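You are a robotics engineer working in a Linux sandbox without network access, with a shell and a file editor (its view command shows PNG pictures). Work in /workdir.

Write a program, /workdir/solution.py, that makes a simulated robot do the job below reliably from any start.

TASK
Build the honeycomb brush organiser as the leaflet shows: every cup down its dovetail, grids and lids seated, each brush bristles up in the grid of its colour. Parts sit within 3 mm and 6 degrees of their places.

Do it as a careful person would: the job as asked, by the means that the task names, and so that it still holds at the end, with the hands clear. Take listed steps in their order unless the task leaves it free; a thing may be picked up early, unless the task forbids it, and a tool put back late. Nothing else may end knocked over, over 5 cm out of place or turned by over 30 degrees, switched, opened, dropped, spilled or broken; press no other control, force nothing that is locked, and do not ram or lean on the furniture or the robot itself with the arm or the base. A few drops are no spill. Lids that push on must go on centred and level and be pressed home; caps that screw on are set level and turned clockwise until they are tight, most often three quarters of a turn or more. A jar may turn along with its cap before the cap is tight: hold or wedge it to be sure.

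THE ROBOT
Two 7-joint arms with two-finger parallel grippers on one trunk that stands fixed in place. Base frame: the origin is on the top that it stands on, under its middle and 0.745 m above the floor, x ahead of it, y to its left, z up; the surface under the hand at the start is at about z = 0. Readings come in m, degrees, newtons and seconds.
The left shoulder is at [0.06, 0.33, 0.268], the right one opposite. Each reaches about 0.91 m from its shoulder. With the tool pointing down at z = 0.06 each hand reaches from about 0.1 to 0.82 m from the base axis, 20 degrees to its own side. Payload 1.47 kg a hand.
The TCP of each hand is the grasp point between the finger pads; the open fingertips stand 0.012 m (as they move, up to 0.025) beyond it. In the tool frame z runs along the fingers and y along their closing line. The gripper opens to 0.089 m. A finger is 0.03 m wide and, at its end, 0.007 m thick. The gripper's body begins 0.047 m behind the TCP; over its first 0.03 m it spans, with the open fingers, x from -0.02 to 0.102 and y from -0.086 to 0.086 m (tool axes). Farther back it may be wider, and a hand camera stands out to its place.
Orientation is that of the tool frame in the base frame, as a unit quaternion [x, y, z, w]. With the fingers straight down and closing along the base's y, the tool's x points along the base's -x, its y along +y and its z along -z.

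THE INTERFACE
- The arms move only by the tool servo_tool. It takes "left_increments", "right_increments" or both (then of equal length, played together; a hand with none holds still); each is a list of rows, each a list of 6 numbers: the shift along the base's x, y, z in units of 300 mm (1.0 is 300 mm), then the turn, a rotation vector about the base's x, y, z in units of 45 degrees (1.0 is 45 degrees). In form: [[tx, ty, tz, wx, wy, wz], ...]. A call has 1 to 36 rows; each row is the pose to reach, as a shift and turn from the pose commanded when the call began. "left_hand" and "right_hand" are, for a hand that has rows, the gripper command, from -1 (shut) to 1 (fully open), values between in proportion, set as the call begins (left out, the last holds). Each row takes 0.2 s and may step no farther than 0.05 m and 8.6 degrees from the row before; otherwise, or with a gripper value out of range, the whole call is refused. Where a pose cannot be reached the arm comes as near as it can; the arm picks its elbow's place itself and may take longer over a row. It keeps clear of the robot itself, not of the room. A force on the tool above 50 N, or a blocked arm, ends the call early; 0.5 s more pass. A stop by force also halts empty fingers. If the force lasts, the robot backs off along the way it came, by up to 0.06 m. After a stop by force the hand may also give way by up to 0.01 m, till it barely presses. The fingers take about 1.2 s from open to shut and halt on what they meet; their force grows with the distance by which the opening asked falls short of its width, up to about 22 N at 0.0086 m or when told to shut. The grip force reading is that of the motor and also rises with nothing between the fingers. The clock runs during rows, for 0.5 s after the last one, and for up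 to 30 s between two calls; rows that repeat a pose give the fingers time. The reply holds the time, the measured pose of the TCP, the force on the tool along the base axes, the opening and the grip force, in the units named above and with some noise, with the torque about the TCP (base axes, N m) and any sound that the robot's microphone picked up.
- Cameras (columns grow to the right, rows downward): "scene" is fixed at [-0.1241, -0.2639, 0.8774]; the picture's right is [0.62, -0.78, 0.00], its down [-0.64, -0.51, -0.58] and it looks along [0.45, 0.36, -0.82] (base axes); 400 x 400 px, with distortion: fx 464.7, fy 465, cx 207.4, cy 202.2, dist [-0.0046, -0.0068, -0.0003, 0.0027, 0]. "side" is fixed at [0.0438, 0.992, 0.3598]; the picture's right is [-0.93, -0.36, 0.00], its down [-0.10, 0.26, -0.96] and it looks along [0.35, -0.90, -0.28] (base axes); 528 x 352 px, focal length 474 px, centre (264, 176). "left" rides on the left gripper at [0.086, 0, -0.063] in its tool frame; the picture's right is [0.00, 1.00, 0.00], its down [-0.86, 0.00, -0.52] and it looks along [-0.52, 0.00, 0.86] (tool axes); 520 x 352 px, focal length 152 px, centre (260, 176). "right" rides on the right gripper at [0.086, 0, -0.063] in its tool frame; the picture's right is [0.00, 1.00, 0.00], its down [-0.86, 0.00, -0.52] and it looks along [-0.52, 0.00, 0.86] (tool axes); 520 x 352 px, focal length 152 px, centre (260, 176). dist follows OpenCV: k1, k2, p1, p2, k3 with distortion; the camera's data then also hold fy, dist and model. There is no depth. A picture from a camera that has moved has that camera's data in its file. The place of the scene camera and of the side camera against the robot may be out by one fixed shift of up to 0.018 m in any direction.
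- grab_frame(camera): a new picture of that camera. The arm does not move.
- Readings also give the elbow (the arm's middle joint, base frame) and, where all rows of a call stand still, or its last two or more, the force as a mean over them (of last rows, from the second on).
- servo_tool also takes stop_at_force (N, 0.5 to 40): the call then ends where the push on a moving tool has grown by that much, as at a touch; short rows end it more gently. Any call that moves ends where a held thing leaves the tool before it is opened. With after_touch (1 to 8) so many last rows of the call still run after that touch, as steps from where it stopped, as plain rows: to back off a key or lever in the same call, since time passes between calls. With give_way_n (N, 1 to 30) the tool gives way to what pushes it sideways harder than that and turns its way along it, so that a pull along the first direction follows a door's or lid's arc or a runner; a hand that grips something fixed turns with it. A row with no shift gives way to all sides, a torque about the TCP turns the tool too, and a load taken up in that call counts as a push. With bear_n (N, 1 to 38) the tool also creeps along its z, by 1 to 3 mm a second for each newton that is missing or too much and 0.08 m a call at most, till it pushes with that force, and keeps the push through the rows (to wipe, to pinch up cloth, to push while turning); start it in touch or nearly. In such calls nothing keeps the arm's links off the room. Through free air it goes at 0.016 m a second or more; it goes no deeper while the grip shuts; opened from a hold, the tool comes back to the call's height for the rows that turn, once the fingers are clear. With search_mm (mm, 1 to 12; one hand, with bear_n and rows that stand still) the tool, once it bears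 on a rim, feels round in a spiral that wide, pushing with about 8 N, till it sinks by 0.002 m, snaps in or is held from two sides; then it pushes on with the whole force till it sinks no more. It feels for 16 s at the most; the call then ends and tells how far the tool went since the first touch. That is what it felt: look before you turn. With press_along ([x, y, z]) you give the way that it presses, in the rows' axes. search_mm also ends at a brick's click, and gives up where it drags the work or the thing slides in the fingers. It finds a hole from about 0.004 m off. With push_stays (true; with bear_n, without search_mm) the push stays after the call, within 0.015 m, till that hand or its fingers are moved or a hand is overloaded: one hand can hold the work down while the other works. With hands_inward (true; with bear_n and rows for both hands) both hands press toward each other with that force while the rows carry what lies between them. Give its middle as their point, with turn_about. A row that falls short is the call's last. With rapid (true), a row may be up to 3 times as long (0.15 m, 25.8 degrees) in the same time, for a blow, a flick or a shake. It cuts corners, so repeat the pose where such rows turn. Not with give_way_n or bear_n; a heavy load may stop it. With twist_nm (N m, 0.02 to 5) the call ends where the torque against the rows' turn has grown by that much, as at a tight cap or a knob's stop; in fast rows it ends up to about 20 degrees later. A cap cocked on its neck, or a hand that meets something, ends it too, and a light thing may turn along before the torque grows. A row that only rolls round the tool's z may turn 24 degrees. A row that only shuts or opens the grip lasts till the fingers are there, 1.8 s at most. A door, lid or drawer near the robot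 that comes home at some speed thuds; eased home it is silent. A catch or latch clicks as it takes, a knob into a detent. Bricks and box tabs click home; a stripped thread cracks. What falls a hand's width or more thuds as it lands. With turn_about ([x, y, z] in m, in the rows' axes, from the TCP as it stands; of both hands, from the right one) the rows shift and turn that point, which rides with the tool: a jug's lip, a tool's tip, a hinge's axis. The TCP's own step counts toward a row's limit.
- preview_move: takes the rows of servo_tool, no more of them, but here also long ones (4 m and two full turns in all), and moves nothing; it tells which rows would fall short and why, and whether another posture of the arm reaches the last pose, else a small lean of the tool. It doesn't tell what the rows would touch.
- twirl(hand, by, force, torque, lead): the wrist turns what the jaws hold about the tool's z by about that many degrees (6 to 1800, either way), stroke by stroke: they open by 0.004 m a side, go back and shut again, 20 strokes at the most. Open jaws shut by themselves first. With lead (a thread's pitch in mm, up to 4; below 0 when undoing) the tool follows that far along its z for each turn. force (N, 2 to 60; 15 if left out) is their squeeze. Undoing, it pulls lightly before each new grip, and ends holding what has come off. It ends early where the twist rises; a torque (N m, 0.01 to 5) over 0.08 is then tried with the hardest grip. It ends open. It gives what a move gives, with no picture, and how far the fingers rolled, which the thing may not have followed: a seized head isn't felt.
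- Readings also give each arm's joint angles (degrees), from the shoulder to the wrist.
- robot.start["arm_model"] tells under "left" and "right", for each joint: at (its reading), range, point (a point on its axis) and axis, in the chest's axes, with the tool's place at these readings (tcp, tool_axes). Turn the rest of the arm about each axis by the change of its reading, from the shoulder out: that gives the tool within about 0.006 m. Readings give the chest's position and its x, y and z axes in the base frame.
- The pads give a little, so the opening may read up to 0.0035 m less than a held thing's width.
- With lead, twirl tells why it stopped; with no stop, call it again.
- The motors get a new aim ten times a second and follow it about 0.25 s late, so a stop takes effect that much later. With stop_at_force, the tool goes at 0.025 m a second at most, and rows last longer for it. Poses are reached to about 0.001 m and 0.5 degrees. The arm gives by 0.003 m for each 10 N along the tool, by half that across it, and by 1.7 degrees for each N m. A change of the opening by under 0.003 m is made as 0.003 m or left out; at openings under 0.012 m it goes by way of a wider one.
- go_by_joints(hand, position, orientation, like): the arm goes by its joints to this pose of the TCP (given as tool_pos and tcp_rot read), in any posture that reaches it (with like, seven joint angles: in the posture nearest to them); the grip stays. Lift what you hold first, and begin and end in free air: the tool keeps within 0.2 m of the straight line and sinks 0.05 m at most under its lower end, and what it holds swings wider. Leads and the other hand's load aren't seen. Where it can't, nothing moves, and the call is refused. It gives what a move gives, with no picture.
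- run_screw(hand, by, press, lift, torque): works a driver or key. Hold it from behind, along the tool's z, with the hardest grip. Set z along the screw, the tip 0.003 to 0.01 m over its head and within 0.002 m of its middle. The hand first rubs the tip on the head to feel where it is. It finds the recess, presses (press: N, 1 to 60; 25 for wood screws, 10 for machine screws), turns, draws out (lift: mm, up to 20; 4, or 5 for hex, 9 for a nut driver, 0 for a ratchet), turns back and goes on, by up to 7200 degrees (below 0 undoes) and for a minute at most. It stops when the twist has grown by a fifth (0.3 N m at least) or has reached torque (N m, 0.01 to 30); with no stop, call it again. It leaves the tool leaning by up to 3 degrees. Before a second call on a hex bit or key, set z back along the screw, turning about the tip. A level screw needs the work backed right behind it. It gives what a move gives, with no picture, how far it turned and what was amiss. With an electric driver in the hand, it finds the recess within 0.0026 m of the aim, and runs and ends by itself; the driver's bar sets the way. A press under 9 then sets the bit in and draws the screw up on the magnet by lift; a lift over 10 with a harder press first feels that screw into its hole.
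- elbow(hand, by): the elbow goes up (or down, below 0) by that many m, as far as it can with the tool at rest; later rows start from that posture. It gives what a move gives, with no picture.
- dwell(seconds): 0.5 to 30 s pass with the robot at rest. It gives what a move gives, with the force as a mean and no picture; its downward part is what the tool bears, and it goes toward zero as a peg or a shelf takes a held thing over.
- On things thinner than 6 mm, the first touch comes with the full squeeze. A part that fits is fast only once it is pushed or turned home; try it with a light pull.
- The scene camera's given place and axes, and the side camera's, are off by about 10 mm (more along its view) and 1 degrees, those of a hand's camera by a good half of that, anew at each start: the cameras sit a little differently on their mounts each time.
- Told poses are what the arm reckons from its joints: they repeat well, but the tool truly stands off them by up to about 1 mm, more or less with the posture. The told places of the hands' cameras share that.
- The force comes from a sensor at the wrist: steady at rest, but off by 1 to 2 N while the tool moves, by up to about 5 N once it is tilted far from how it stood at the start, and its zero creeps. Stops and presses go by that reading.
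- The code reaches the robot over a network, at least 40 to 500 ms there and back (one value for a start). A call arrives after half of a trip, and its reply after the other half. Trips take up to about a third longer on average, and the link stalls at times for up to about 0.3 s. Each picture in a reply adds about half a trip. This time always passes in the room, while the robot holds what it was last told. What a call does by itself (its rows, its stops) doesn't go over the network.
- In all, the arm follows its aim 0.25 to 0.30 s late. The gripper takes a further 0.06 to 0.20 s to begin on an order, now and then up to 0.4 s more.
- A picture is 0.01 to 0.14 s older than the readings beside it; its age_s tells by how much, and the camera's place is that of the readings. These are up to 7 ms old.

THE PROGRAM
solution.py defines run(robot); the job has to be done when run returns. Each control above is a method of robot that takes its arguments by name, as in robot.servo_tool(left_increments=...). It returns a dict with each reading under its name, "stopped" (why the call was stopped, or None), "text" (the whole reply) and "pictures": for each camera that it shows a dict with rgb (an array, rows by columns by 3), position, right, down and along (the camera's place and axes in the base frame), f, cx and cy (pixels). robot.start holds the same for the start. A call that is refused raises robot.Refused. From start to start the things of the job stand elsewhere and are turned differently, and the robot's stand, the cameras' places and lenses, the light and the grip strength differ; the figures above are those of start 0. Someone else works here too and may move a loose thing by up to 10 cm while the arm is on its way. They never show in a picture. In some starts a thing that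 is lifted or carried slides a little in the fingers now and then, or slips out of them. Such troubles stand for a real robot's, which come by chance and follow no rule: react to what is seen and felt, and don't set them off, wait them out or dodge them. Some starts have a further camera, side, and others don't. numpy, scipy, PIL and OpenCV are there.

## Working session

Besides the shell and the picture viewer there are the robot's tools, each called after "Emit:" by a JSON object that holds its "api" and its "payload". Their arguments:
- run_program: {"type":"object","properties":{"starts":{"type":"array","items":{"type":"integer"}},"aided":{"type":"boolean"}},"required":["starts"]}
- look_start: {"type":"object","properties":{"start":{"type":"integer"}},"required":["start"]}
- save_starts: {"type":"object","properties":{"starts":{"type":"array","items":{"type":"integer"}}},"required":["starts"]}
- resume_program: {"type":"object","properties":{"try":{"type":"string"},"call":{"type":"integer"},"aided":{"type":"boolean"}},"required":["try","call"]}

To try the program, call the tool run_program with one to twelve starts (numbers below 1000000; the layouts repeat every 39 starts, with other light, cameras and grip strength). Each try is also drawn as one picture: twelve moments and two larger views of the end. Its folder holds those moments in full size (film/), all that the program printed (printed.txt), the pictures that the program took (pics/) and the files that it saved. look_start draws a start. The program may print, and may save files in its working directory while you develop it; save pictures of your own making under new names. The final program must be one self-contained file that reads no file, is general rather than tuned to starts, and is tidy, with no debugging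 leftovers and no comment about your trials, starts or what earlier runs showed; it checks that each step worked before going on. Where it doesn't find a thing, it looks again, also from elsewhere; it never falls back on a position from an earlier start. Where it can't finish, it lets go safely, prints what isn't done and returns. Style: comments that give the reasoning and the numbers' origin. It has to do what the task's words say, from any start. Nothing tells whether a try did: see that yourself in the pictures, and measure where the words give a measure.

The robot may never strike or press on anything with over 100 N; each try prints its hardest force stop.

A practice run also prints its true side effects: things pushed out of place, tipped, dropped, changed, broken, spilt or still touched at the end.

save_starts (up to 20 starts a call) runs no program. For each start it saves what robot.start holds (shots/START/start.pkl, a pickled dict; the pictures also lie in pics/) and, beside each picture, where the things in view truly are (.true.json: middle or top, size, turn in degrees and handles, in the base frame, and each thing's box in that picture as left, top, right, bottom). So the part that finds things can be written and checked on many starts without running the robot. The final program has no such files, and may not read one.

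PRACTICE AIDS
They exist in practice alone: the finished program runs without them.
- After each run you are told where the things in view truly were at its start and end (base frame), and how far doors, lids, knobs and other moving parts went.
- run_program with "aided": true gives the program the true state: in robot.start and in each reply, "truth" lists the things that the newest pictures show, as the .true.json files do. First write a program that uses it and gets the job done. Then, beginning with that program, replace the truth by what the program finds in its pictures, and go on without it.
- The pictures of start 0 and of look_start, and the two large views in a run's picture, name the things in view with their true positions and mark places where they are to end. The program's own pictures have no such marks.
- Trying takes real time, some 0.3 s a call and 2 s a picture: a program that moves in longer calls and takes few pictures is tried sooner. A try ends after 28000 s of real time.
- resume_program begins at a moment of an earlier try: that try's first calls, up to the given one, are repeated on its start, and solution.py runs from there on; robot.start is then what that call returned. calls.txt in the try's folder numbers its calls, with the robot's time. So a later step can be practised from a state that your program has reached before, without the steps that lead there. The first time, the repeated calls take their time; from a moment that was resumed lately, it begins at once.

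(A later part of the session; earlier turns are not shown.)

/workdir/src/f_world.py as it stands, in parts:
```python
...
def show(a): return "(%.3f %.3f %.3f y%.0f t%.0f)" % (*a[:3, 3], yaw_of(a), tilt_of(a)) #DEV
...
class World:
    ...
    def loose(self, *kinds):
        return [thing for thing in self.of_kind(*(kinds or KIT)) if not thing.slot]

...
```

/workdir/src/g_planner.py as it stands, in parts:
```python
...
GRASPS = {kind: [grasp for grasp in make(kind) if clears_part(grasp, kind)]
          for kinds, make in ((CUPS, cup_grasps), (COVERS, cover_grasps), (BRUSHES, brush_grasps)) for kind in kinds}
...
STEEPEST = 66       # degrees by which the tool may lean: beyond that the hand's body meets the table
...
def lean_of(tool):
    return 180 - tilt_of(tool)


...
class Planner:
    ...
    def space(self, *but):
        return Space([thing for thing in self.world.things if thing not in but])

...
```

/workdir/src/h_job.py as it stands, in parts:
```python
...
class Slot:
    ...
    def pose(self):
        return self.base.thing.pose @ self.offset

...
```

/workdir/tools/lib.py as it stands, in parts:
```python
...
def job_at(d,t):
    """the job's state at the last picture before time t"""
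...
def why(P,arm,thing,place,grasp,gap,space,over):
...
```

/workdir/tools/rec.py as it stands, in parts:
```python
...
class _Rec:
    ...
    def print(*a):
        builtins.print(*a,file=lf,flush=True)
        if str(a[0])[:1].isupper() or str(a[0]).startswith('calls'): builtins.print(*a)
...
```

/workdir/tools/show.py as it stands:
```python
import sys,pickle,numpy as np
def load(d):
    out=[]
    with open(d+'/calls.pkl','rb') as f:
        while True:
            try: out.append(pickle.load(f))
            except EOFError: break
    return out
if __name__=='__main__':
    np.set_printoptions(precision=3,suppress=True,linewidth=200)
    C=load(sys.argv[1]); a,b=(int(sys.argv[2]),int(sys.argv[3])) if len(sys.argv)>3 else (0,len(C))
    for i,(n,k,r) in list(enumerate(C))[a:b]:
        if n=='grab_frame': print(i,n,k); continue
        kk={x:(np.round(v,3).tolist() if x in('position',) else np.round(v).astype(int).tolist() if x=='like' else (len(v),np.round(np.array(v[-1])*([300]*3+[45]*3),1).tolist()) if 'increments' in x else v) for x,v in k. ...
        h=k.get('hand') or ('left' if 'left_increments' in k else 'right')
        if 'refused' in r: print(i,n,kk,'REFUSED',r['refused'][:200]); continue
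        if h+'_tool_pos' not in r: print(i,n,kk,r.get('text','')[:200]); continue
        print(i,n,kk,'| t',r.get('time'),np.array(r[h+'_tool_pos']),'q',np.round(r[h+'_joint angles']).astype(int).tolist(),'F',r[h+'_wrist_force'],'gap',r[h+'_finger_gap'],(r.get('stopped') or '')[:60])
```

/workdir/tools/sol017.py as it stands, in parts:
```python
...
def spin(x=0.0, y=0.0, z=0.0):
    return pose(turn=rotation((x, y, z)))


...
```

```bash
cd /workdir && cat tools/lib.py && cat src/f_world.py && cat src/d_arm.py
```

```text
import sys,glob,pickle,json,numpy as np,os
sys.path.insert(0,'/workdir/tools')
np.set_printoptions(precision=3,suppress=True,linewidth=200)
from show import load
for _f in sorted(glob.glob('/workdir/src/*.py')):
    exec(compile(open(_f).read(),_f,'exec'),globals())
class Fake:
    class Refused(Exception): pass
    def __init__(s,start): s.start=start
def replay(d):
    C=load(d); rb=Fake(C[0][2]); A={n:Arm(rb,n) for n in('left','right')}; V=[]
    for i,(n,k,r) in enumerate(C):
        if 'left_tool_pos' in r:
            for a in A.values(): a.take(r)
        for c,p in (r.get('pictures') or {}).items():
            if c in A: v=View(p,A[c]); v.n=i; V.append(v)
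    return C,A,V
def ray(v,px):
    c=v.camera; return c[:3,3],c[:3,:3]@np.array([*((np.array(px)-v.centre)/v.focal),1])
def tri(obs):
    M=np.zeros((3,3));b=np.zeros(3)
    for o,d in obs:
        d=d/np.linalg.norm(d);P=np.eye(3)-np.outer(d,d);M+=P;b+=P@o
    return np.linalg.solve(M,b)
def montage(ims,out,nc=3,s=1):
    ims=[cv2.resize(np.ascontiguousarray(i),None,fx=s,fy=s,interpolation=cv2.INTER_CUBIC) if s!=1 else i for i in ims]
    H=max(i.shape[0] for i in ims);W=max(i.shape[1] for i in ims)
    ims=[cv2.copyMakeBorder(i,0,H-i.shape[0],0,W-i.shape[1],0) for i in ims]
    nc=min(nc,len(ims))
    while len(ims)%nc: ims.append(ims[0]*0)
    cv2.imwrite(out,np.vstack([np.hstack(ims[k:k+nc]) for k in range(0,len(ims),nc)])[...,::-1])
def truth(start):
    return start['truth']
def draw(v,items,s=2,others=()):
    im=cv2.resize(v.rgb,None,fx=s,fy=s,interpolation=cv2.INTER_CUBIC)
    for k,(shape,T) in enumerate(items):
        m=v.visible_edges(shape,T,[o for o in items if o[1] is not T]+list(others))
        px=(v.pixels(apply(inverse(v.camera)@T,m[:,:3]))+.5)*s-.5
        for p in px: cv2.circle(im,(int(p[0]*16),int(p[1]*16)),12,((255,0,0),(0,200,255),(255,255,0),(0,255,0))[k%4],-1,cv2.LINE_AA,4)
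    return im
def survey(s,d=None,verbose=False):
    C,A,V=replay(d or f'runs/006_start{s}')
    S=np.array([t for t in C[0][2]['truth'] if 'stand' in t['name']][0]['centre'])*[1,1,0]
    stand=None
    for a in A.values():
        sg=[]
        for v in V:
            if v.arm is a and np.linalg.norm((v.camera[:3,3]-S)[:2])<.2:
                f=find_stand([v],S,.02)
                if f: sg.append((v,f.pose))
        first=stand is None
        if first: stand=upright(np.mean([p[:3,3] for _,p in sg],0)*[1,1,0],yaw_of(sg[0][1]))
        f=calibrate(a,sg,stand,10 if first else .7)
        if verbose: print(s,a.name,len(sg),'sup %.2f'%f.support,(f.pose[:3,3]-S)*1000,a.camera_error[:3,3]*1000,rotvec_of(a.camera_error))
        if first: stand=f.pose
    return C,A,V,stand
NAMES={'tall':'tall','medium':'medium','low':'low','lid':'lid','black brush grid':'black grid','purple brush grid':'purple grid','black eye':'black brush','purple cheek':'purple brush','stand':'stand'}
def kind_of(t): return [v for k,v in NAMES.items() if k in t['name']][0]
def compare(W,tr,verbose=True):
    bad=0
    for t in tr:
        k=kind_of(t); c=[th for th in W.of_kind(k)]
        if not c: print('   MISSING',k); bad+=1; continue
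        def cen(th): return apply(th.pose,(.003 if k in CUPS else 0,0,th.shape.middle[2]))
        th=min(c,key=lambda th:np.linalg.norm(cen(th)-t['centre'])); e=(cen(th)-t['centre'])*1000
        per={'lid':60,'stand':60}.get(k,120 if 'grid' in k else 360)
        dy=wrap(bearing(th.pose[:3,0])-t['yaw']-(180 if k in CUPS else 0),per) if k not in BRUSHES else 0
        flag=np.linalg.norm(e)>2.5 or abs(dy)>4 or abs(tilt_of(th.pose)-t['tilt'])>3
        bad+=flag
        if flag or verbose: print('  ','!!' if flag else '  ',k,e.round(1),'yaw %.0f tilt %.0f/%d'%(dy,tilt_of(th.pose),t['tilt']),th.votes.round(0) if k in CUPS else '')
    return bad
def resurvey(d,upto=None):
    """calibrated views of a job's run"""
    C,A,V=replay(d); S=np.array([t for t in C[0][2]['truth'] if 'stand' in t['name']][0]['centre'])*[1,1,0] if 'truth' in C[0][2] else None
    import re
    for l in open(d+('/log.txt' if os.path.exists(d+'/log.txt') else '/printed.txt')):
        m=re.search(r'calibrated (\w+) .*\((.*) y(.*) t0\) d\((.*)\|(.*)\)',l)
        if m:
            A[m[1]].camera_error=nudge([*map(float,m[4].split()),*map(float,m[5].split())])
            if m[1]=='left': stand=like_turn(upright([*map(float,m[2].split())],float(m[3])),spin(z=-90))
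    t=0
    for i,(n,k,r) in enumerate(C):
        t=r.get('time',t)
        for v in V:
            if v.n==i: v.t=t
    return C,A,[v for v in V if v.n>0],stand
def job_at(d,t):
    """the job's state at the last picture before time t"""
    C=load(d); J=Job(Fake(C[0][2])); last=None
    for n,k,r in C:
        if r.get('time',0)>t: break
        if 'left_tool_pos' in r:
            for a in J.arms: a.take(r); a.aim=a.tool
        if 'snap' in r: last=(k['camera'],r['snap']); [a for a in J.arms if a.name==k['camera']][0].camera_error=r['snap']['err']
    name,s=last; W=J.world; J.busy=arm=[a for a in J.arms if a.name==name][0]
    for k,p,b in s['things']:
        th=W.add(k,p); th.built=b; th.votes-=30; th.votes[0,0]=0
        if k=='stand': W.stand=th
    J.steps=leaflet_steps(W.stand)
    for sl in J.slots():
        if sl.base.thing:
            c=[th for th in W.of_kind(sl.kind) if th.built and not th.slot and np.linalg.norm((th.pose-sl.pose)[:3,3])<.007]
            if c: sl.seat(c[0])
    if s['held']:
        arm.held=W.add(s['held'],arm.tool@inverse(s['grasp'])); g=min(GRASPS[s['held']],key=lambda g:np.abs(g.tool-s['grasp']).sum())
        arm.grasp=copy.copy(g); arm.grasp.tool,arm.grasp.taken=s['grasp'],s['taken']
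    W.place_rack()
    return J
def why(P,arm,thing,place,grasp,gap,space,over):
    tool=place@grasp.tool; backed=tool@shift(z=-grasp.stand_off)
    if lowest(tool, grasp.width) < np.clip(apply(place, thing.shape.skin)[:, 2].min(), 0, BOARD_TOP): return 'low'
    room=min(space.round_hand(s,gap,.007) for s in [tool, between(tool, backed, 0.5), backed, lifted(tool, 0.02), lifted(tool, 0.05), lifted(backed, 0.04)])
    poses=[tool, backed, P.above(tool, gap, space, load_of(thing, grasp)), P.above(lifted(backed, 0.04), gap, space)]
    o=[]
    for j in arm.postures(poses[0],over):
        ch=[arm.solve(g,j) for g in poses]
        o.append('j%d:'%j[2]+'/'.join('lim' if not arm.allows(l) else 'str' if l[3]<=42 else '%.0f'%(1000*P.body_slack(arm,l,gap,space)) for l in ch))
    return 'room %.1f %s'%(room*1000,' '.join(o))


# ----------------------------------------------------------------------------
# What is where.
# ----------------------------------------------------------------------------
DEBUG = False #DEV
def log(*a): print("%.0f" % getattr(globals().get("DEV"), "t", 0), *a) #DEV
def diff(a, b): return "d(%.1f %.1f %.1f|%.1f %.1f %.1f)" % (*((b[:3, 3] - a[:3, 3]) * 1000), *rotvec_of(b[:3, :3] @ a[:3, :3].T)) #DEV
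def truly(thing): return DEV.truly(thing) if hasattr(globals().get("DEV"), "f") else "" #DEV
def show(a): return "(%.3f %.3f %.3f y%.0f t%.0f)" % (*a[:3, 3], yaw_of(a), tilt_of(a)) #DEV
KIT = {"black brush": 3, "purple brush": 3, "tall": 2, "low": 2, "medium": 2, "purple grid": 1, "black grid": 1, "lid": 4}
SURE = 10       # votes: a rail or a mouth in full view earns about that much from one picture
TABLE = (0.08, -0.46), (0.6, 0.82)      # the part of the table that the hands can work on


class Thing:
    def __init__(self, kind, place, shape=None):
        self.kind, self.pose, self.shape = kind, place, shape or SHAPES[kind]
        self.votes = np.zeros((2, 6))   # of a cup: for either end as its mouth, and each side as its rail's
        self.rested = []                # the poses in which it has been put down
        self.slot = None                # once it is built in

    @property
    def middle(self):
        return apply(self.pose, self.shape.middle)

    def fills(self, points, margin=0.0):
        """Which points lie in the room that it takes up; for the leaflet and the rack, or within margin of that."""
        x, y, z = apply(inverse(self.pose), points).T
        if self.kind == "leaflet":
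            return (x > -0.005 - margin) & (np.abs(y) < 0.22)
        if self.kind == "rack":
            return np.all(np.abs([x, y, z]).T < self.shape.skin.max(axis=0) + margin, axis=1)
        radius = 0.012 if self.kind in BRUSHES else 0.032
        return (np.hypot(x, y) < radius) & (z > -0.003) & (z < 2 * self.shape.middle[2] + 0.002)

    @property
    def skin(self):
        return apply(self.pose, self.shape.skin)

    @property
    def in_doubt(self):
        return self.kind in CUPS and self.votes.flat[1:].max() > -SURE

    def weigh(self, views, others):
        """Add what the views say about a cup's mouth and rail, and give it the likeliest of its twelve poses."""
        ends = either_end(self.kind, self.pose)
        for view in views:
            self.votes += [rail_votes(self.kind, end, view, others) + mouth_vote(self.kind, end, view, others) for end in ends]
        end, side = divmod(self.votes.argmax(), 6)
        self.pose = ends[end] @ spin(z=60 * side)
        # No pose is ever ruled out by more than a few good pictures can make up for.
        votes = np.maximum(self.votes - self.votes.max(), -3 * SURE)
        self.votes = np.array([np.roll(votes[end], -side), np.roll(votes[1 - end], side)])


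class World:
    def __init__(self):
        self.things = []
        self.stand = self.rack = None
        self.far_corner = TABLE[1]
        self.bare = np.zeros((0, 3))    # points of the table that neither a board nor the cloth covers
        self.boards = np.zeros((0, 3))  # points within the two boards on which the parts are laid out

    def add(self, kind, place, shape=None):
        self.things.append(Thing(kind, place, shape))
        return self.things[-1]

    def of_kind(self, *kinds):
        return [thing for thing in self.things if thing.kind in kinds]

    def loose(self, *kinds):
        return [thing for thing in self.of_kind(*(kinds or KIT)) if not thing.slot]

    def built(self):
        return [thing for thing in self.things if thing.slot]

    def bodies(self, *but):
        return [(thing.shape, thing.pose) for thing in self.things if thing not in but]

    def missing(self, kind):
        return KIT[kind] - len(self.of_kind(kind))

    def rules_out(self, kind, points):
        """Which points cannot be amid a loose part: those within other things and, for a flat cover, those in mid-air."""
        margin = 0.008 * (kind in COVERS)
        out = np.any([thing.fills(points, margin) for thing in self.things if thing.kind != "rack" or margin], axis=0)
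        if kind in COVERS:
            carriers = spatial.cKDTree(np.vstack([thing.skin for thing in self.things if thing.kind != "leaflet"]))
            out |= (points[:, 2] > BOARD_TOP + 0.032) & np.isinf(carriers.query(points, distance_upper_bound=0.03)[0])
        return out

    def seek(self, views, may_lie, point=(0, 0), within=1.0):
        """Look round a point for all parts that are missing: first standing, then, for the kinds in may_lie, fallen."""
        low, high = (np.clip(np.add(point[:2], reach), TABLE[0], self.far_corner) for reach in (-within, within))
        known, fits = list(self.things), {kind: [] for kind in KIT}
        for fallen, kind in itertools.product((False, True), KIT):
            ruled_out = functools.partial(self.rules_out, kind)
            if self.missing(kind) and (kind in may_lie or not fallen):
                fits[kind] += [best_fit(kind, place, views, self.bodies())
                               for place in guesses(kind, fallen, views, low, high, ruled_out, 3 + 2 * self.missing(kind))]
            if DEBUG: fits[kind] and print(kind,fallen,' | '.join('%.2f %.2f %d %s%s'%(f.support,f.likeness,f.seen,show(f.pose),'X'*int(ruled_out(apply(f.pose,SHAPES[kind].middle)[None])[0])) for f in sorted(fits[kind],key=lambda f:-f.support)[:5])) #DEV
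            for fit in sorted(fits[kind], key=lambda fit: -fit.support * np.sqrt(fit.likeness)):
                # A weak fit is taken only once no fallen part explains the pictures better, and never for a
                # tipped cover: that shows so few edges that a board's corner may pass for it.
                tipped = kind in COVERS and tilt_of(fit.pose) > 40
                enough = (PLAUSIBLE + 0.02 if fallen and not tipped else FOUND) - 0.08 * (kind in BRUSHES)
                if (self.missing(kind) and fit.support > enough and fit.likeness > 0.45 and fit.seen > 25 + 35 * tipped
                        and not ruled_out(apply(fit.pose, SHAPES[kind].middle)[None])[0]):
                    self.add(kind, fit.pose)
            self.place_rack()
        # Now that it is known what hides what, fit them once more.
        for thing in self.of_kind(*KIT):
            if thing not in known:
                near, others = nearest(views, thing.middle, 6), self.bodies(thing)
                thing.pose = refine(fitting_shape(thing.kind), thing.pose, near, others, spans=NARROW).pose
                if thing.kind in CUPS:
                    thing.weigh(near, others)

    def review(self, views):
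        """Forget the loose parts that the views should show but do not."""
        for thing in self.loose():
            near = nearest(views, thing.middle, 4, 0.33)
            fit = refine(fitting_shape(thing.kind), thing.pose, near, self.bodies(thing), spans=NARROW)
            if fit.seen > 40 and fit.support < REFUTED:
                self.things.remove(thing)

    def track_stand(self, views, search_round=False):
        """Follow the stand and all that is built on it. Tells whether the views bear it out.

        Cups swivel in their dovetails by up to 7 degrees, so the hub alone counts where enough of it shows.
        """
        built, stand = self.built(), self.stand
        whole = Compound([(thing.shape, inverse(stand.pose) @ thing.pose) for thing in built])

        def move_to(place):
            change = (like_turn(place, stand.pose) if len(built) == 1 else place) @ inverse(stand.pose)
            for thing in built:
                thing.pose = change @ thing.pose

        if search_round:
            fit = find_moved(whole, stand.pose, views, self.bodies(*built))
            if not fit:
                return False
            move_to(fit.pose)
        hub = refine(STAND, stand.pose, views, self.bodies(stand), (2, 2, 0.01, 0.01, 0.01, 2))
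        log("hub %.2f %d" % (hub.support, hub.seen), diff(stand.pose, hub.pose)) #DEV
        if hub.seen > 50 and hub.support > FOUND:
            move_to(hub.pose)
            return True
        fit = refine(whole, stand.pose, views, self.bodies(*built), (2, 2, 0.01, 0.01, 0.01, 0.01))
        log("whole %.2f %d" % (fit.support, fit.seen), diff(stand.pose, fit.pose)) #DEV
        if fit.seen < 40:       # too little of it shows to tell
            return True
        if fit.support > PLAUSIBLE and gap_between(fit.pose, stand.pose)[0] > 0.0015:    # more than the cups' play explains
            move_to(fit.pose)
        return fit.support > REFUTED

    def note_table(self, views):
        """Tell the bare table from the boards: these are the rectangles round large patches of wood."""
        places = lattice((*TABLE[0], 0), (*TABLE[1], 0), 0.01)
        self.bare = places[colour_share(views, places[:, None], "white") > 0.7]
        rows, counts = np.unique(self.bare[:, 1], return_counts=True)
        self.far_corner = TABLE[1][0], rows[counts > 0.7 * counts.max()].max()      # beyond the table's end lies dark floor
        places = lattice((*TABLE[0], BOARD_TOP), (*self.far_corner, BOARD_TOP), 0.004)
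        wood = places[colour_share(views, places[:, None], "warm") > 0.5]
        count, patches = csgraph.connected_components(spatial.cKDTree(wood).sparse_distance_matrix(spatial.cKDTree(wood), 0.005))
        covered = np.zeros(len(places), bool)
        for patch in np.flatnonzero(np.bincount(patches, minlength=count) > 600):     # a fifth of a board
            middle, size, yaw = cv2.minAreaRect(np.float32(wood[patches == patch, :2]))
            covered |= np.all(np.abs(apply(inverse(upright((*middle, 0), yaw)), places)[:, :2]) < np.array(size) / 2 + 0.002, axis=1)
        self.boards = places[covered & (colour_share(views, places[:, None], "white") < 0.7)] - UP * 0.002

    def free_spots(self, *but):
        """Spots of bare table, 40 mm all round and in easy reach, those with the most room for the hand first."""
        counts = spatial.cKDTree(self.bare).query_ball_point(self.bare, 0.04, return_length=True)
        x, y, _ = self.bare.T
        spots = self.bare[(counts >= 0.9 * np.pi * 4 ** 2) & (np.abs(x - 0.33) < 0.15) & (np.hypot(x - 0.06, np.abs(y) - 0.33) > 0.25)]
        cloud = np.vstack([thing.skin for thing in self.things if thing not in but])
        room = spatial.cKDTree(cloud[:, :2]).query(spots[:, :2])[0]
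        scores = (room > 0.055) * (np.minimum(room, 0.09) + 0.15 - 0.15 * np.linalg.norm(spots - self.stand.pose[:3, 3], axis=1))
        return spots[peaks(scores, spots, 0.06, 6)]

    def place_rack(self):
        """The rack is a block that stands 20 mm out round the brushes' feet."""
        feet = [thing.pose[:2, 3] for thing in self.loose(*BRUSHES)
                if tilt_of(thing.pose) < 10 and np.linalg.norm((thing.pose - self.stand.pose)[:2, 3]) > 0.09]
        if len(feet) >= 5:
            middle, size, yaw = cv2.minAreaRect(np.float32(feet))
            x, y = np.array(size) / 2 + 0.021
            self.rack = self.rack or self.add("rack", None, SHAPES["lid"])
            self.rack.pose = upright((*middle, 0), yaw)
            self.rack.shape = prism_shape(rectangle(-x, x, -y, y), 0, RACK_TOP, 0.005)


# ----------------------------------------------------------------------------
# The arms.
# ----------------------------------------------------------------------------
class Setback(Exception):
    """A step did not work; the job looks again and tries anew."""


class Unreachable(Setback):
    """The arm cannot get there in the posture chosen."""


class Blocked(Unreachable):
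    """The arm has met something on its way."""


def hand_pose(place, camera_side, pitch=0.0):
    """The tool pointing down, its camera toward the heading camera_side; pitch lifts the camera's side."""
    return pose(place, rotation((0, 0, camera_side)) @ rotation((180, 0, 0)) @ rotation((0, pitch, 0)))


def between(a, b, share):
    return pose(a[:3, 3] + (b[:3, 3] - a[:3, 3]) * share,
                rotation(rotvec_of(b[:3, :3] @ a[:3, :3].T) * share) @ a[:3, :3])


class Arm:
    def __init__(self, robot, name):
        self.robot, self.name = robot, name
        model = robot.start["arm_model"][name]
        chest = pose(robot.start["chest position"], np.array(robot.start["chest axes"]).T)
        self.zero, self.limits = np.array(model["at"]), np.array(model["range"])
        self.points = apply(chest, model["point"])
        self.axes = np.array([unit(chest[:3, :3] @ axis) for axis in model["axis"]])
        self.home = chest @ pose(model["tcp"], Rotation.from_matrix(np.array(model["tool_axes"]).T).as_matrix())
        self.shoulder = self.points[0]
        self.camera_error = np.eye(4)
        self.held = self.grasp = None
        self.take(robot.start)
        self.aim = self.tool

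    def take(self, reply):
        self.tool = pose(reply[self.name + "_tool_pos"], Rotation.from_quat(reply[self.name + "_tcp_rot"]).as_matrix())
        self.joints = np.array(reply[self.name + "_joint angles"], float)
        self.gap = reply[self.name + "_finger_gap"]
        self.force = np.array(reply[self.name + "_wrist_force"])
        return reply["stopped"]

    # Kinematics, used to choose postures and to foresee where the links pass.
    def forward(self, joints):
        """The tool's pose, and a point on each joint's axis with that axis."""
        turn, offset, points, axes = np.eye(3), np.zeros(3), [], []
        for point, axis, angle in zip(self.points, self.axes, joints - self.zero):
            points.append(turn @ point + offset)
            axes.append(turn @ axis)
            turn = turn @ rotation(axis * angle)
            offset = points[-1] - turn @ point
        return pose(offset, turn) @ self.home, np.array(points), np.array(axes)

    def links(self, joints):
        """The tool's pose, and points along the middle of foot and upper arm, and of forearm and wrist."""
        tool, points, axes = self.forward(joints)
        forearm = points[4] + axes[4] * (axes[4] @ (points[3] - points[4]))
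        return (tool, np.vstack([np.linspace(self.shoulder * (1, 1, 0), self.shoulder, 8), np.linspace(*points[1:3], 8)]),
                np.vstack([points[3], np.linspace(forearm, points[4], 8), tool[:3, 3] - np.outer((0.2, 0.25), tool[:3, 2])]))

    def solve(self, goal, joints):
        """Joint angles near the given ones that reach goal, with the third (the elbow's swing) kept."""
        joints, free = np.array(joints, float), [0, 1, 3, 4, 5, 6]
        for _ in range(25):
            tool, points, axes = self.forward(joints)
            turn = cv2.Rodrigues(goal[:3, :3] @ tool[:3, :3].T)[0].ravel()
            error = np.concatenate([goal[:3, 3] - tool[:3, 3], 0.2 * turn])     # a radian counts as 0.2 m
            if np.linalg.norm(error) < 3e-4:
                return joints
            jacobian = np.vstack([np.cross(axes, tool[:3, 3] - points).T, 0.2 * axes.T])[:, free]
            step = np.degrees(jacobian.T @ np.linalg.solve(jacobian @ jacobian.T + 1e-5 * np.eye(6), error))
            joints[free] += step * min(1, 30 / np.abs(step).max())
        return None

    def allows(self, joints):
        return (joints is not None and np.all(joints > self.limits[:, 0] + 4) and np.all(joints < self.limits[:, 1] - 4)
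                and joints[3] > 35)     # the elbow well short of straight

    @property
    def turned_over(self):
        return self.joints[5] < 0

    def postures(self, goal, over=False):
        """Postures that reach goal, elbow up first, then swung aside. With the wrist turned over,
        the arm reaches closest to its own foot."""
        wrist = goal[:3, 3] - 0.247 * goal[:3, 2] - self.shoulder
        if np.linalg.norm(wrist) > 0.72:
            return
        sense, out = np.sign(self.axes[0, 2]), bearing(wrist)
        roll = -sense * (bearing(turn_onto(goal[:3, 2], -UP) @ goal[:3, 0]) - out)
        for swing in (45, -45, 20, -20) if over else (0, 25, -25, 55, -55):
            joints = self.solve(goal, [sense * out, -20, swing, 130, 180 * over, 70 - 140 * over, roll + 180 * over])
            if joints is not None and self.allows(wrap(joints)) and wrap(joints[5]) * (1 - 2 * over) > 12:
                yield wrap(joints)

    # Motion.
    def rows(self, poses):
        return [[*((p[:3, 3] - self.aim[:3, 3]) / 0.3), *(rotvec_of(p[:3, :3] @ self.aim[:3, :3].T) / 45)]
                for p in poses]

    def servo(self, poses, **options):
        try:
            stopped = self.take(self.robot.servo_tool(**{self.name + "_increments": self.rows(poses)}, **options))
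        except self.robot.Refused as refusal:
            raise Setback("the %s hand's move was refused: %s" % (self.name, refusal))
        # After a stop, or short of its aim, the robot counts the next rows from about where the tool is.
        distance, angle = gap_between(self.tool, poses[-1])
        self.aim = self.tool if stopped or distance > 0.002 or angle > 1.5 else poses[-1]
        return stopped

    def line(self, goal, speed):
        distance, angle = gap_between(self.aim, goal)
        count = int(np.clip(np.ceil(max(distance / (0.2 * speed), angle / 7)), 1, 35))
        return [between(self.aim, goal, k / count) for k in range(1, count + 1)]

    def glide(self, goal, speed=0.15):
        """Go straight through free air and come to rest."""
        for _ in range(3):
            if self.servo(self.line(goal, speed) + [goal]):
                raise Setback("the %s hand was stopped on its way" % self.name)
            if self.aim is goal:
                return
        raise Unreachable("the %s hand falls short of its goal" % self.name)

    def settle(self, goal):
        """Go to a goal close by, and make good what the tool rests off it."""
        for _ in range(2):
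            if gap_between(self.tool, goal)[0] > 0.0004:
                self.aim = self.tool
                self.glide(goal, 0.03)

    def probe(self, goal, force, speed=0.025, **options):
        """Go straight until the push has grown by force. Gives the distance left to go."""
        start = self.aim
        if self.servo(self.line(goal, speed), stop_at_force=force, **options) and not options:
            # After a touch the next rows count from the line, as far along as the tool got.
            way = goal[:3, 3] - start[:3, 3]
            self.aim = between(start, goal, (self.tool[:3, 3] - start[:3, 3]) @ way / (way @ way))
        return gap_between(self.tool, goal)[0]

    def can_follow(self, poses):
        return "would fall short" not in self.robot.preview_move(**{self.name + "_increments": self.rows(poses)})["text"]

    def swing(self, goal, joints, splits=2):
        """Go by the joints into a chosen posture; if the robot finds no way, in two halves."""
        try:
            reply = self.robot.go_by_joints(hand=self.name, position=goal[:3, 3].tolist(), like=joints.tolist(),
                                            orientation=Rotation.from_matrix(goal[:3, :3]).as_quat().tolist())
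        except self.robot.Refused as refusal:
            if not splits:
                raise Unreachable("the %s arm cannot swing there: %s" % (self.name, refusal))
            halfway = (self.joints + joints) / 2
            self.swing(self.forward(halfway)[0], halfway, splits - 1)
            return self.swing(goal, joints, splits - 1)
        stopped = self.take(reply)
        self.aim = self.tool if stopped or gap_between(self.tool, goal)[0] > 0.003 else goal
        if stopped and "left the tool" in stopped:
            raise Setback("the %s hand has lost its part" % self.name)
        if stopped:
            raise Blocked("the %s arm was stopped in its swing" % self.name)

    def set_gap(self, width):
        self.servo([self.aim], **{self.name + "_hand": float(np.clip(2 * width / FULL_OPENING - 1, -1, 1))})

    def look(self):
        # The tool rests up to 1 mm off its aim. Counting the next rows from where it is cancels that.
        self.aim = self.tool
        return View(self.robot.grab_frame(camera=self.name)["pictures"][self.name], self)
```

```bash
cd /workdir && awk '$1>=395' runs/029_start61/log.txt | cut -c1-220 | head -60; cat > /tmp/w61.py <<'EOF'
from lib import *
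J=job_at('runs/029_start61',480); P=J.planner; W=J.world
for t in W.things: print(t.kind,show(t.pose),bool(t.slot))
th=[t for t in W.loose('low')][0]
print(th.middle, th.pose)
sp=P.space(th); arm=J.arms[0]
print(arm.shoulder)
for g in GRASPS['low']:
    tool=th.pose@g.tool
    if lean_of(tool)<STEEPEST:
        wrist=tool[:3,3]-0.247*tool[:3,2]-arm.shoulder
        print(show(g.tool@spin(x=180)),'lean %.0f wrist %.3f'%(lean_of(tool),np.linalg.norm(wrist)),why(P,arm,th,th.pose,g,g.opening,sp,False))
EOF
./py /tmp/w61.py
```

```text
397 travel left (0.438 0.583 0.180 y119 t175) [-36, 1, 0, 124, 6, 56, -101] 1
400 more rail [[0, -15, -15, -22, -25, -18], [-29, -30, -30, -30, -30, -30]]
400 PICK low (0.429 0.582 0.005 y-29 t16) left grasp (-0.003 0.002 0.059 y-30 t0) cost 0.3 0.0 0.5  to (0.318 0.184 0.026 y30 t0)
400 travel left (0.449 0.593 0.161 y-81 t164) [-32, 16, 0, 106, -4, 74, -90] 1
404 sight low 0.54 72 like 1.00 d(-0.5 0.1 -0.1|-0.7 -0.2 -2.3)
404 rail [[0, -18, -18, -25, -29, -21], [-30, -30, -30, -30, -30, -30]]
406 sight low 0.45 78 like 1.00 d(0.3 0.2 -0.3|0.1 -1.1 0.4)
406 rail [[0, -21, -17, -26, -30, -26], [-30, -30, -30, -30, -30, -30]]
408 down d(-0.0 0.5 0.5|-0.2 -0.3 0.1) [-0.5  0.2 -0.4]
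410 grip 0.0517 [0.  0.6 0.1]
   STOP 249 servo_tool stopped in row 8 (left hand): the held thing left the tool; the commanded pose is now the measured one
   SOUND 249 heard: thud
Setback: the left hand was stopped on its way.
The part has slipped out of the fingers.
414 travel left (0.441 0.592 0.180 y119 t175) [-37, 2, 0, 123, 6, 56, -101] 1
415 travel left (0.441 0.592 0.180 y149 t175) [-36, 0, 0, 125, 6, 52, -70] 1
416 travel left (0.441 0.591 0.180 y-131 t175) [-34, -1, 0, 128, -2, 48, 17] 1
419 travel left (0.441 0.591 0.180 y-51 t175) [-32, 2, 0, 123, -6, 56, 101] 1
422 world stand(0.363 0.211 0.000 y-90 t0); leaflet(0.525 0.200 0.000 y2 t30); black brush(0.366 -0.157 0.008 y0 t0); black brush(0.365 -0.066 0.008 y-7 t0); purple brush(0.365 -0.112 0.007 y-2 t0); purple brush(0.408 -0
422 travel left (0.255 0.033 0.220 y-85 t165) [61, -10, 0, 128, -6, 76, 157] 1
427 travel left (0.395 0.115 0.217 y-103 t165) [40, -8, 0, 127, -14, 68, 123] 1
429 travel left (0.238 0.194 0.217 y-100 t165) [49, -43, 0, 154, -12, 79, 132] 1
430 travel left (0.423 0.275 0.217 y-78 t165) [16, -13, 0, 133, -14, 69, 124] 1
432 travel left (0.289 0.366 0.217 y-55 t165) [3, -42, 0, 153, -12, 78, 132] 1
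434 travel left (0.449 0.446 0.217 y-54 t165) [-9, -6, 0, 125, -14, 68, 123] 1
436 travel left (0.309 0.549 0.217 y-27 t165) [-33, -20, 0, 139, -14, 70, 126] 1
438 travel left (0.464 0.620 0.217 y-37 t165) [-30, 10, 0, 106, -15, 70, 119] 1
440 travel left (0.205 0.777 0.300 y-146 t180) [-72, -2, 0, 107, 0, 75, 0] 1
443 travel right (0.251 -0.427 0.217 y-89 t165) [-39, -46, 0, 155, 12, 80, -133] 1
447 travel right (0.431 -0.343 0.217 y-72 t165) [-10, -13, 0, 132, 14, 69, -124] 1
449 travel right (0.297 -0.248 0.217 y-46 t165) [8, -37, 0, 151, 12, 76, -130] 1
452 travel right (0.386 -0.058 0.217 y111 t165) [47, -3, 0, 122, -15, 68, 122] 1
458 travel right (0.201 0.006 0.217 y137 t165) [75, -14, 0, 133, -14, 69, 124] 1
460 travel right (0.370 0.094 0.217 y127 t165) [60, 15, 0, 99, -15, 72, 118] 1
462 world stand(0.363 0.211 0.000 y-90 t0); leaflet(0.525 0.200 0.000 y2 t30); black brush(0.366 -0.157 0.008 y0 t0); black brush(0.365 -0.066 0.008 y-7 t0); purple brush(0.365 -0.112 0.007 y-2 t0); purple brush(0.408 -0
462 travel right (0.205 -0.777 0.300 y-2 t180) [-72, -2, 0, 107, 0, 75, 0] 2
475 travel left (0.545 0.734 0.161 y-46 t165) [-45, 35, 0, 80, 16, 66, 83] 1
478 ends (0.627 0.654 0.031 y76 t92) [[0, -1, -6, -1, -11, -5], [-10, -15, -18, -12, -14, -10]]
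478 ends (0.627 0.654 0.031 y76 t92) [[0, -1, -6, -1, -11, -5], [-10, -15, -18, -12, -14, -10]]
478 more rail [[0, -1, -6, -1, -11, -5], [-10, -15, -18, -12, -14, -10]]
478 world stand(0.363 0.211 0.000 y-90 t0); leaflet(0.525 0.200 0.000 y2 t30); black brush(0.366 -0.157 0.008 y0 t0); black brush(0.365 -0.066 0.008 y-7 t0); purple brush(0.365 -0.112 0.007 y-2 t0); purple brush(0.408 -0
Setback: no grasp fits a low.
478 travel left (0.549 0.738 0.161 y-46 t165) [-45, 36, 0, 78, 16, 67, 83] 1
503 ends (0.627 0.654 0.031 y136 t92) [[0, -7, -2, -12, -4, 0], [-19, -20, -23, -27, -22, -24]]
503 ends (0.627 0.654 0.031 y136 t92) [[0, -7, -2, -12, -4, 0], [-19, -20, -23, -27, -22, -24]]
503 more rail [[0, -7, -2, -12, -4, 0], [-19, -20, -23, -27, -22, -24]]
503 world stand(0.363 0.211 0.000 y-90 t0); leaflet(0.525 0.200 0.000 y2 t30); black brush(0.366 -0.157 0.008 y0 t0); black brush(0.365 -0.066 0.008 y-7 t0); purple brush(0.365 -0.112 0.007 y-2 t0); purple brush(0.408 -0
Setback: no grasp fits a low.
503 travel left (0.547 0.736 0.161 y-46 t165) [-45, 36, 0, 79, 16, 66, 83] 1
530 ends (0.627 0.654 0.031 y136 t92) [[0, -9, -5, -15, -4, -1], [-28, -30, -30, -30, -30, -30]]
530 ends (0.627 0.654 0.031 y136 t92) [[0, -9, -5, -15, -4, -1], [-28, -30, -30, -30, -30, -30]]
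530 more rail [[0, -9, -5, -15, -4, -1], [-28, -30, -30, -30, -30, -30]]
530 world stand(0.363 0.211 0.000 y-90 t0); leaflet(0.525 0.200 0.000 y2 t30); black brush(0.366 -0.157 0.008 y0 t0); black brush(0.365 -0.066 0.008 y-7 t0); purple brush(0.365 -0.112 0.007 y-2 t0); purple brush(0.408 -0
Setback: no grasp fits a low.
530 travel left (0.547 0.736 0.161 y-46 t165) [-45, 36, 0, 79, 16, 66, 83] 1
558 ends (0.627 0.654 0.031 y136 t92) [[0, -11, -7, -17, -5, -2], [-30, -30, -30, -30, -30, -30]]
558 ends (0.627 0.654 0.031 y136 t92) [[0, -11, -7, -17, -5, -2], [-30, -30, -30, -30, -30, -30]]
558 more rail [[0, -11, -7, -17, -5, -2], [-30, -30, -30, -30, -30, -30]]
558 world stand(0.363 0.211 0.000 y-90 t0); leaflet(0.525 0.200 0.000 y2 t30); black brush(0.366 -0.157 0.008 y0 t0); black brush(0.365 -0.066 0.008 y-7 t0); purple brush(0.365 -0.112 0.007 y-2 t0); purple brush(0.408 -0
Setback: no grasp fits a low.
stand (0.363 0.211 0.000 y-90 t0) True
leaflet (0.525 0.200 0.000 y2 t30) False
black brush (0.366 -0.157 0.008 y0 t0) False
black brush (0.365 -0.066 0.008 y-7 t0) False
purple brush (0.365 -0.112 0.007 y-2 t0) False
purple brush (0.408 -0.157 0.007 y-0 t0) False
purple brush (0.408 -0.066 0.007 y1 t1) False
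tall (0.408 0.185 0.012 y150 t0) True
low (0.318 0.237 0.012 y-30 t0) True
medium (0.364 0.159 0.012 y91 t0) True
medium (0.363 0.264 0.012 y-90 t0) True
purple grid (0.314 0.007 0.007 y-6 t0) False
black grid (0.389 0.017 0.007 y-9 t0) False
lid (0.313 -0.136 0.007 y30 t1) False
lid (0.251 -0.155 0.007 y30 t0) False
lid (0.226 -0.082 0.006 y-107 t1) False
lid (0.223 -0.000 0.007 y4 t1) False
black brush (0.408 -0.111 0.007 y-0 t1) False
tall (0.409 0.237 0.012 y-150 t0) True
low (0.627 0.654 0.031 y-104 t92) False
rack (0.387 -0.112 0.000 y0 t0) False
[0.608 0.669 0.032] [[-0.621  0.357 -0.697  0.627]
 [-0.583  0.384  0.716  0.654]
 [ 0.524  0.851 -0.03   0.031]
 [ 0.     0.     0.     1.   ]]
[0.06  0.33  0.268]
(0.009 0.000 0.031 y-0 t60) lean 64 wrist 0.460 low
(0.009 0.000 0.024 y0 t90) lean 58 wrist 0.448 low
(0.009 -0.000 0.017 y0 t120) lean 62 wrist 0.530 low
(0.004 0.002 0.040 y30 t30) lean 66 wrist 0.594 low
(0.004 0.002 0.051 y30 t30) lean 66 wrist 0.596 low
(0.005 0.003 0.036 y30 t45) lean 53 wrist 0.556 low
(0.014 0.008 0.042 y30 t45) lean 53 wrist 0.550 room 7.0 j0:-13/25/-13/25 j25:-13/25/-13/25 j-25:-13/25/-13/25 j55:-13/25/-13/25 j-55:-13/25/-13/25
(0.006 0.003 0.032 y30 t60) lean 42 wrist 0.530 low
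(0.017 0.010 0.037 y30 t60) lean 42 wrist 0.523 room 7.0 j0:-17/24/-17/23 j25:-17/24/-17/23 j-25:-17/23/-17/23 j-55:-17/23/-17/23
(0.006 0.003 0.024 y30 t90) lean 28 wrist 0.529 low
(0.019 0.011 0.024 y30 t90) lean 28 wrist 0.521 room 7.0 j25:-54/-28/-54/-28 j55:-54/-28/-54/-28 j-55:-54/-28/-54/-28
(0.006 0.003 0.016 y30 t120) lean 39 wrist 0.592 low
(0.017 0.010 0.011 y30 t120) lean 39 wrist 0.588 room 7.0 j0:-95/-94/-95/-94 j25:-95/-94/-95/-94 j-25:-95/-94/-95/-94 j55:-95/-94/-95/-94 j-55:-95/-94/-95/-94
(0.005 0.003 0.012 y30 t135) lean 50 wrist 0.638 low
(0.014 0.008 0.006 y30 t135) lean 50 wrist 0.636 low
(0.004 0.007 0.039 y60 t30) lean 62 wrist 0.653 room 7.0 j0:-27/1/-27/1 j25:-27/1/-27/1 j-25:-27/1/-27/1 j55:-27/1/-27/1 j-55:-27/1/-27/1
(0.004 0.008 0.035 y60 t45) lean 47 wrist 0.642 room 7.0 j0:-41/-16/-41/-16 j25:-41/-16/-41/-16 j-25:-41/-16/-41/-16 j55:-41/-16/-41/-16 j-55:-41/-16/-41/-16
(0.005 0.008 0.031 y60 t60) lean 32 wrist 0.639 room 7.0 j0:-59/-39/-59/-39 j25:-59/-39/-59/-39 j-25:-59/-39/-59/-39 j55:-59/-39/-59/-39 j-55:-59/-39/-59/-39
(0.005 0.008 0.024 y60 t90) lean 2 wrist 0.653 room 7.0 j0:-90/-90/-90/-90 j25:-90/-90/-90/-90 j-25:-90/-90/-90/-90 j55:-90/-90/-90/-90 j-55:-90/-90/-90/-90
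(0.005 0.008 0.017 y60 t120) lean 28 wrist 0.691 room 7.0 j0:-136/-155/-136/str j25:-136/-155/-136/str j-25:-136/-155/-136/str j55:-136/-155/-136/str j-55:-136/-155/-136/str
(0.004 0.008 0.013 y60 t135) lean 43 wrist 0.715 low
(-0.005 0.008 0.024 y120 t90) lean 62 wrist 0.876 low
(-0.005 0.008 0.017 y120 t120) lean 65 wrist 0.880 low
(0.009 -0.000 0.031 y180 t60) lean 64 wrist 0.460 low
(0.009 -0.000 0.024 y180 t90) lean 58 wrist 0.448 low
(0.009 -0.000 0.017 y180 t120) lean 62 wrist 0.530 low
(0.004 0.002 0.040 y-150 t30) lean 66 wrist 0.594 low
(0.004 0.002 0.051 y-150 t30) lean 66 wrist 0.596 low
(0.005 0.003 0.036 y-150 t45) lean 53 wrist 0.556 low
(0.014 0.008 0.042 y-150 t45) lean 53 wrist 0.550 low
(0.006 0.003 0.032 y-150 t60) lean 42 wrist 0.530 low
(0.017 0.010 0.037 y-150 t60) lean 42 wrist 0.523 room 7.0 j0:-17/24/-17/23 j25:-17/24/-17/23 j-25:-17/23/-17/23 j-55:-17/23/-17/23
(0.006 0.003 0.024 y-150 t90) lean 28 wrist 0.529 low
(0.019 0.011 0.024 y-150 t90) lean 28 wrist 0.521 room 7.0 j25:-32/-6/-32/-6 j55:-32/-6/-32/-6 j-55:-32/-6/-32/-6
(0.006 0.003 0.016 y-150 t120) lean 39 wrist 0.592 low
(0.017 0.010 0.011 y-150 t120) lean 39 wrist 0.588 room 7.0 j0:-52/-51/-52/-51 j25:-52/-51/-52/-51 j-25:-52/-51/-52/-51 j55:-52/-51/-52/-51 j-55:-52/-51/-52/-51
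(0.005 0.003 0.012 y-150 t135) lean 50 wrist 0.638 low
(0.014 0.008 0.006 y-150 t135) lean 50 wrist 0.636 room 0.0 j0:-99/-108/-99/-108 j25:-99/-108/-99/-108 j-25:-99/-108/-99/-108 j55:-99/-108/-99/-108 j-55:-99/-108/-99/-108
(0.004 0.007 0.039 y-120 t30) lean 62 wrist 0.653 low
(0.004 0.008 0.035 y-120 t45) lean 47 wrist 0.642 low
(0.005 0.008 0.031 y-120 t60) lean 32 wrist 0.639 room 7.0 j0:-38/-19/-38/-19 j25:-38/-19/-38/-19 j-25:-38/-19/-38/-19 j55:-38/-19/-38/-19 j-55:-38/-19/-38/-19
(0.005 0.008 0.024 y-120 t90) lean 2 wrist 0.653 room 7.0 j0:-53/-53/-53/-53 j25:-53/-53/-53/-53 j-25:-53/-53/-53/-53 j55:-53/-53/-53/-53 j-55:-53/-53/-53/-53
(0.005 0.008 0.017 y-120 t120) lean 28 wrist 0.691 room 7.0 j0:-136/-155/-136/str j25:-136/-155/-136/str j-25:-136/-155/-136/str j55:-136/-155/-136/str j-55:-136/-155/-136/str
(0.004 0.008 0.013 y-120 t135) lean 43 wrist 0.715 room 7.0 j0:str/lim/lim/lim j25:str/lim/lim/lim j-25:str/lim/lim/lim j-55:str/lim/lim/lim
(-0.005 0.008 0.024 y-60 t90) lean 62 wrist 0.876 low
(-0.005 0.008 0.017 y-60 t120) lean 65 wrist 0.880 low
```

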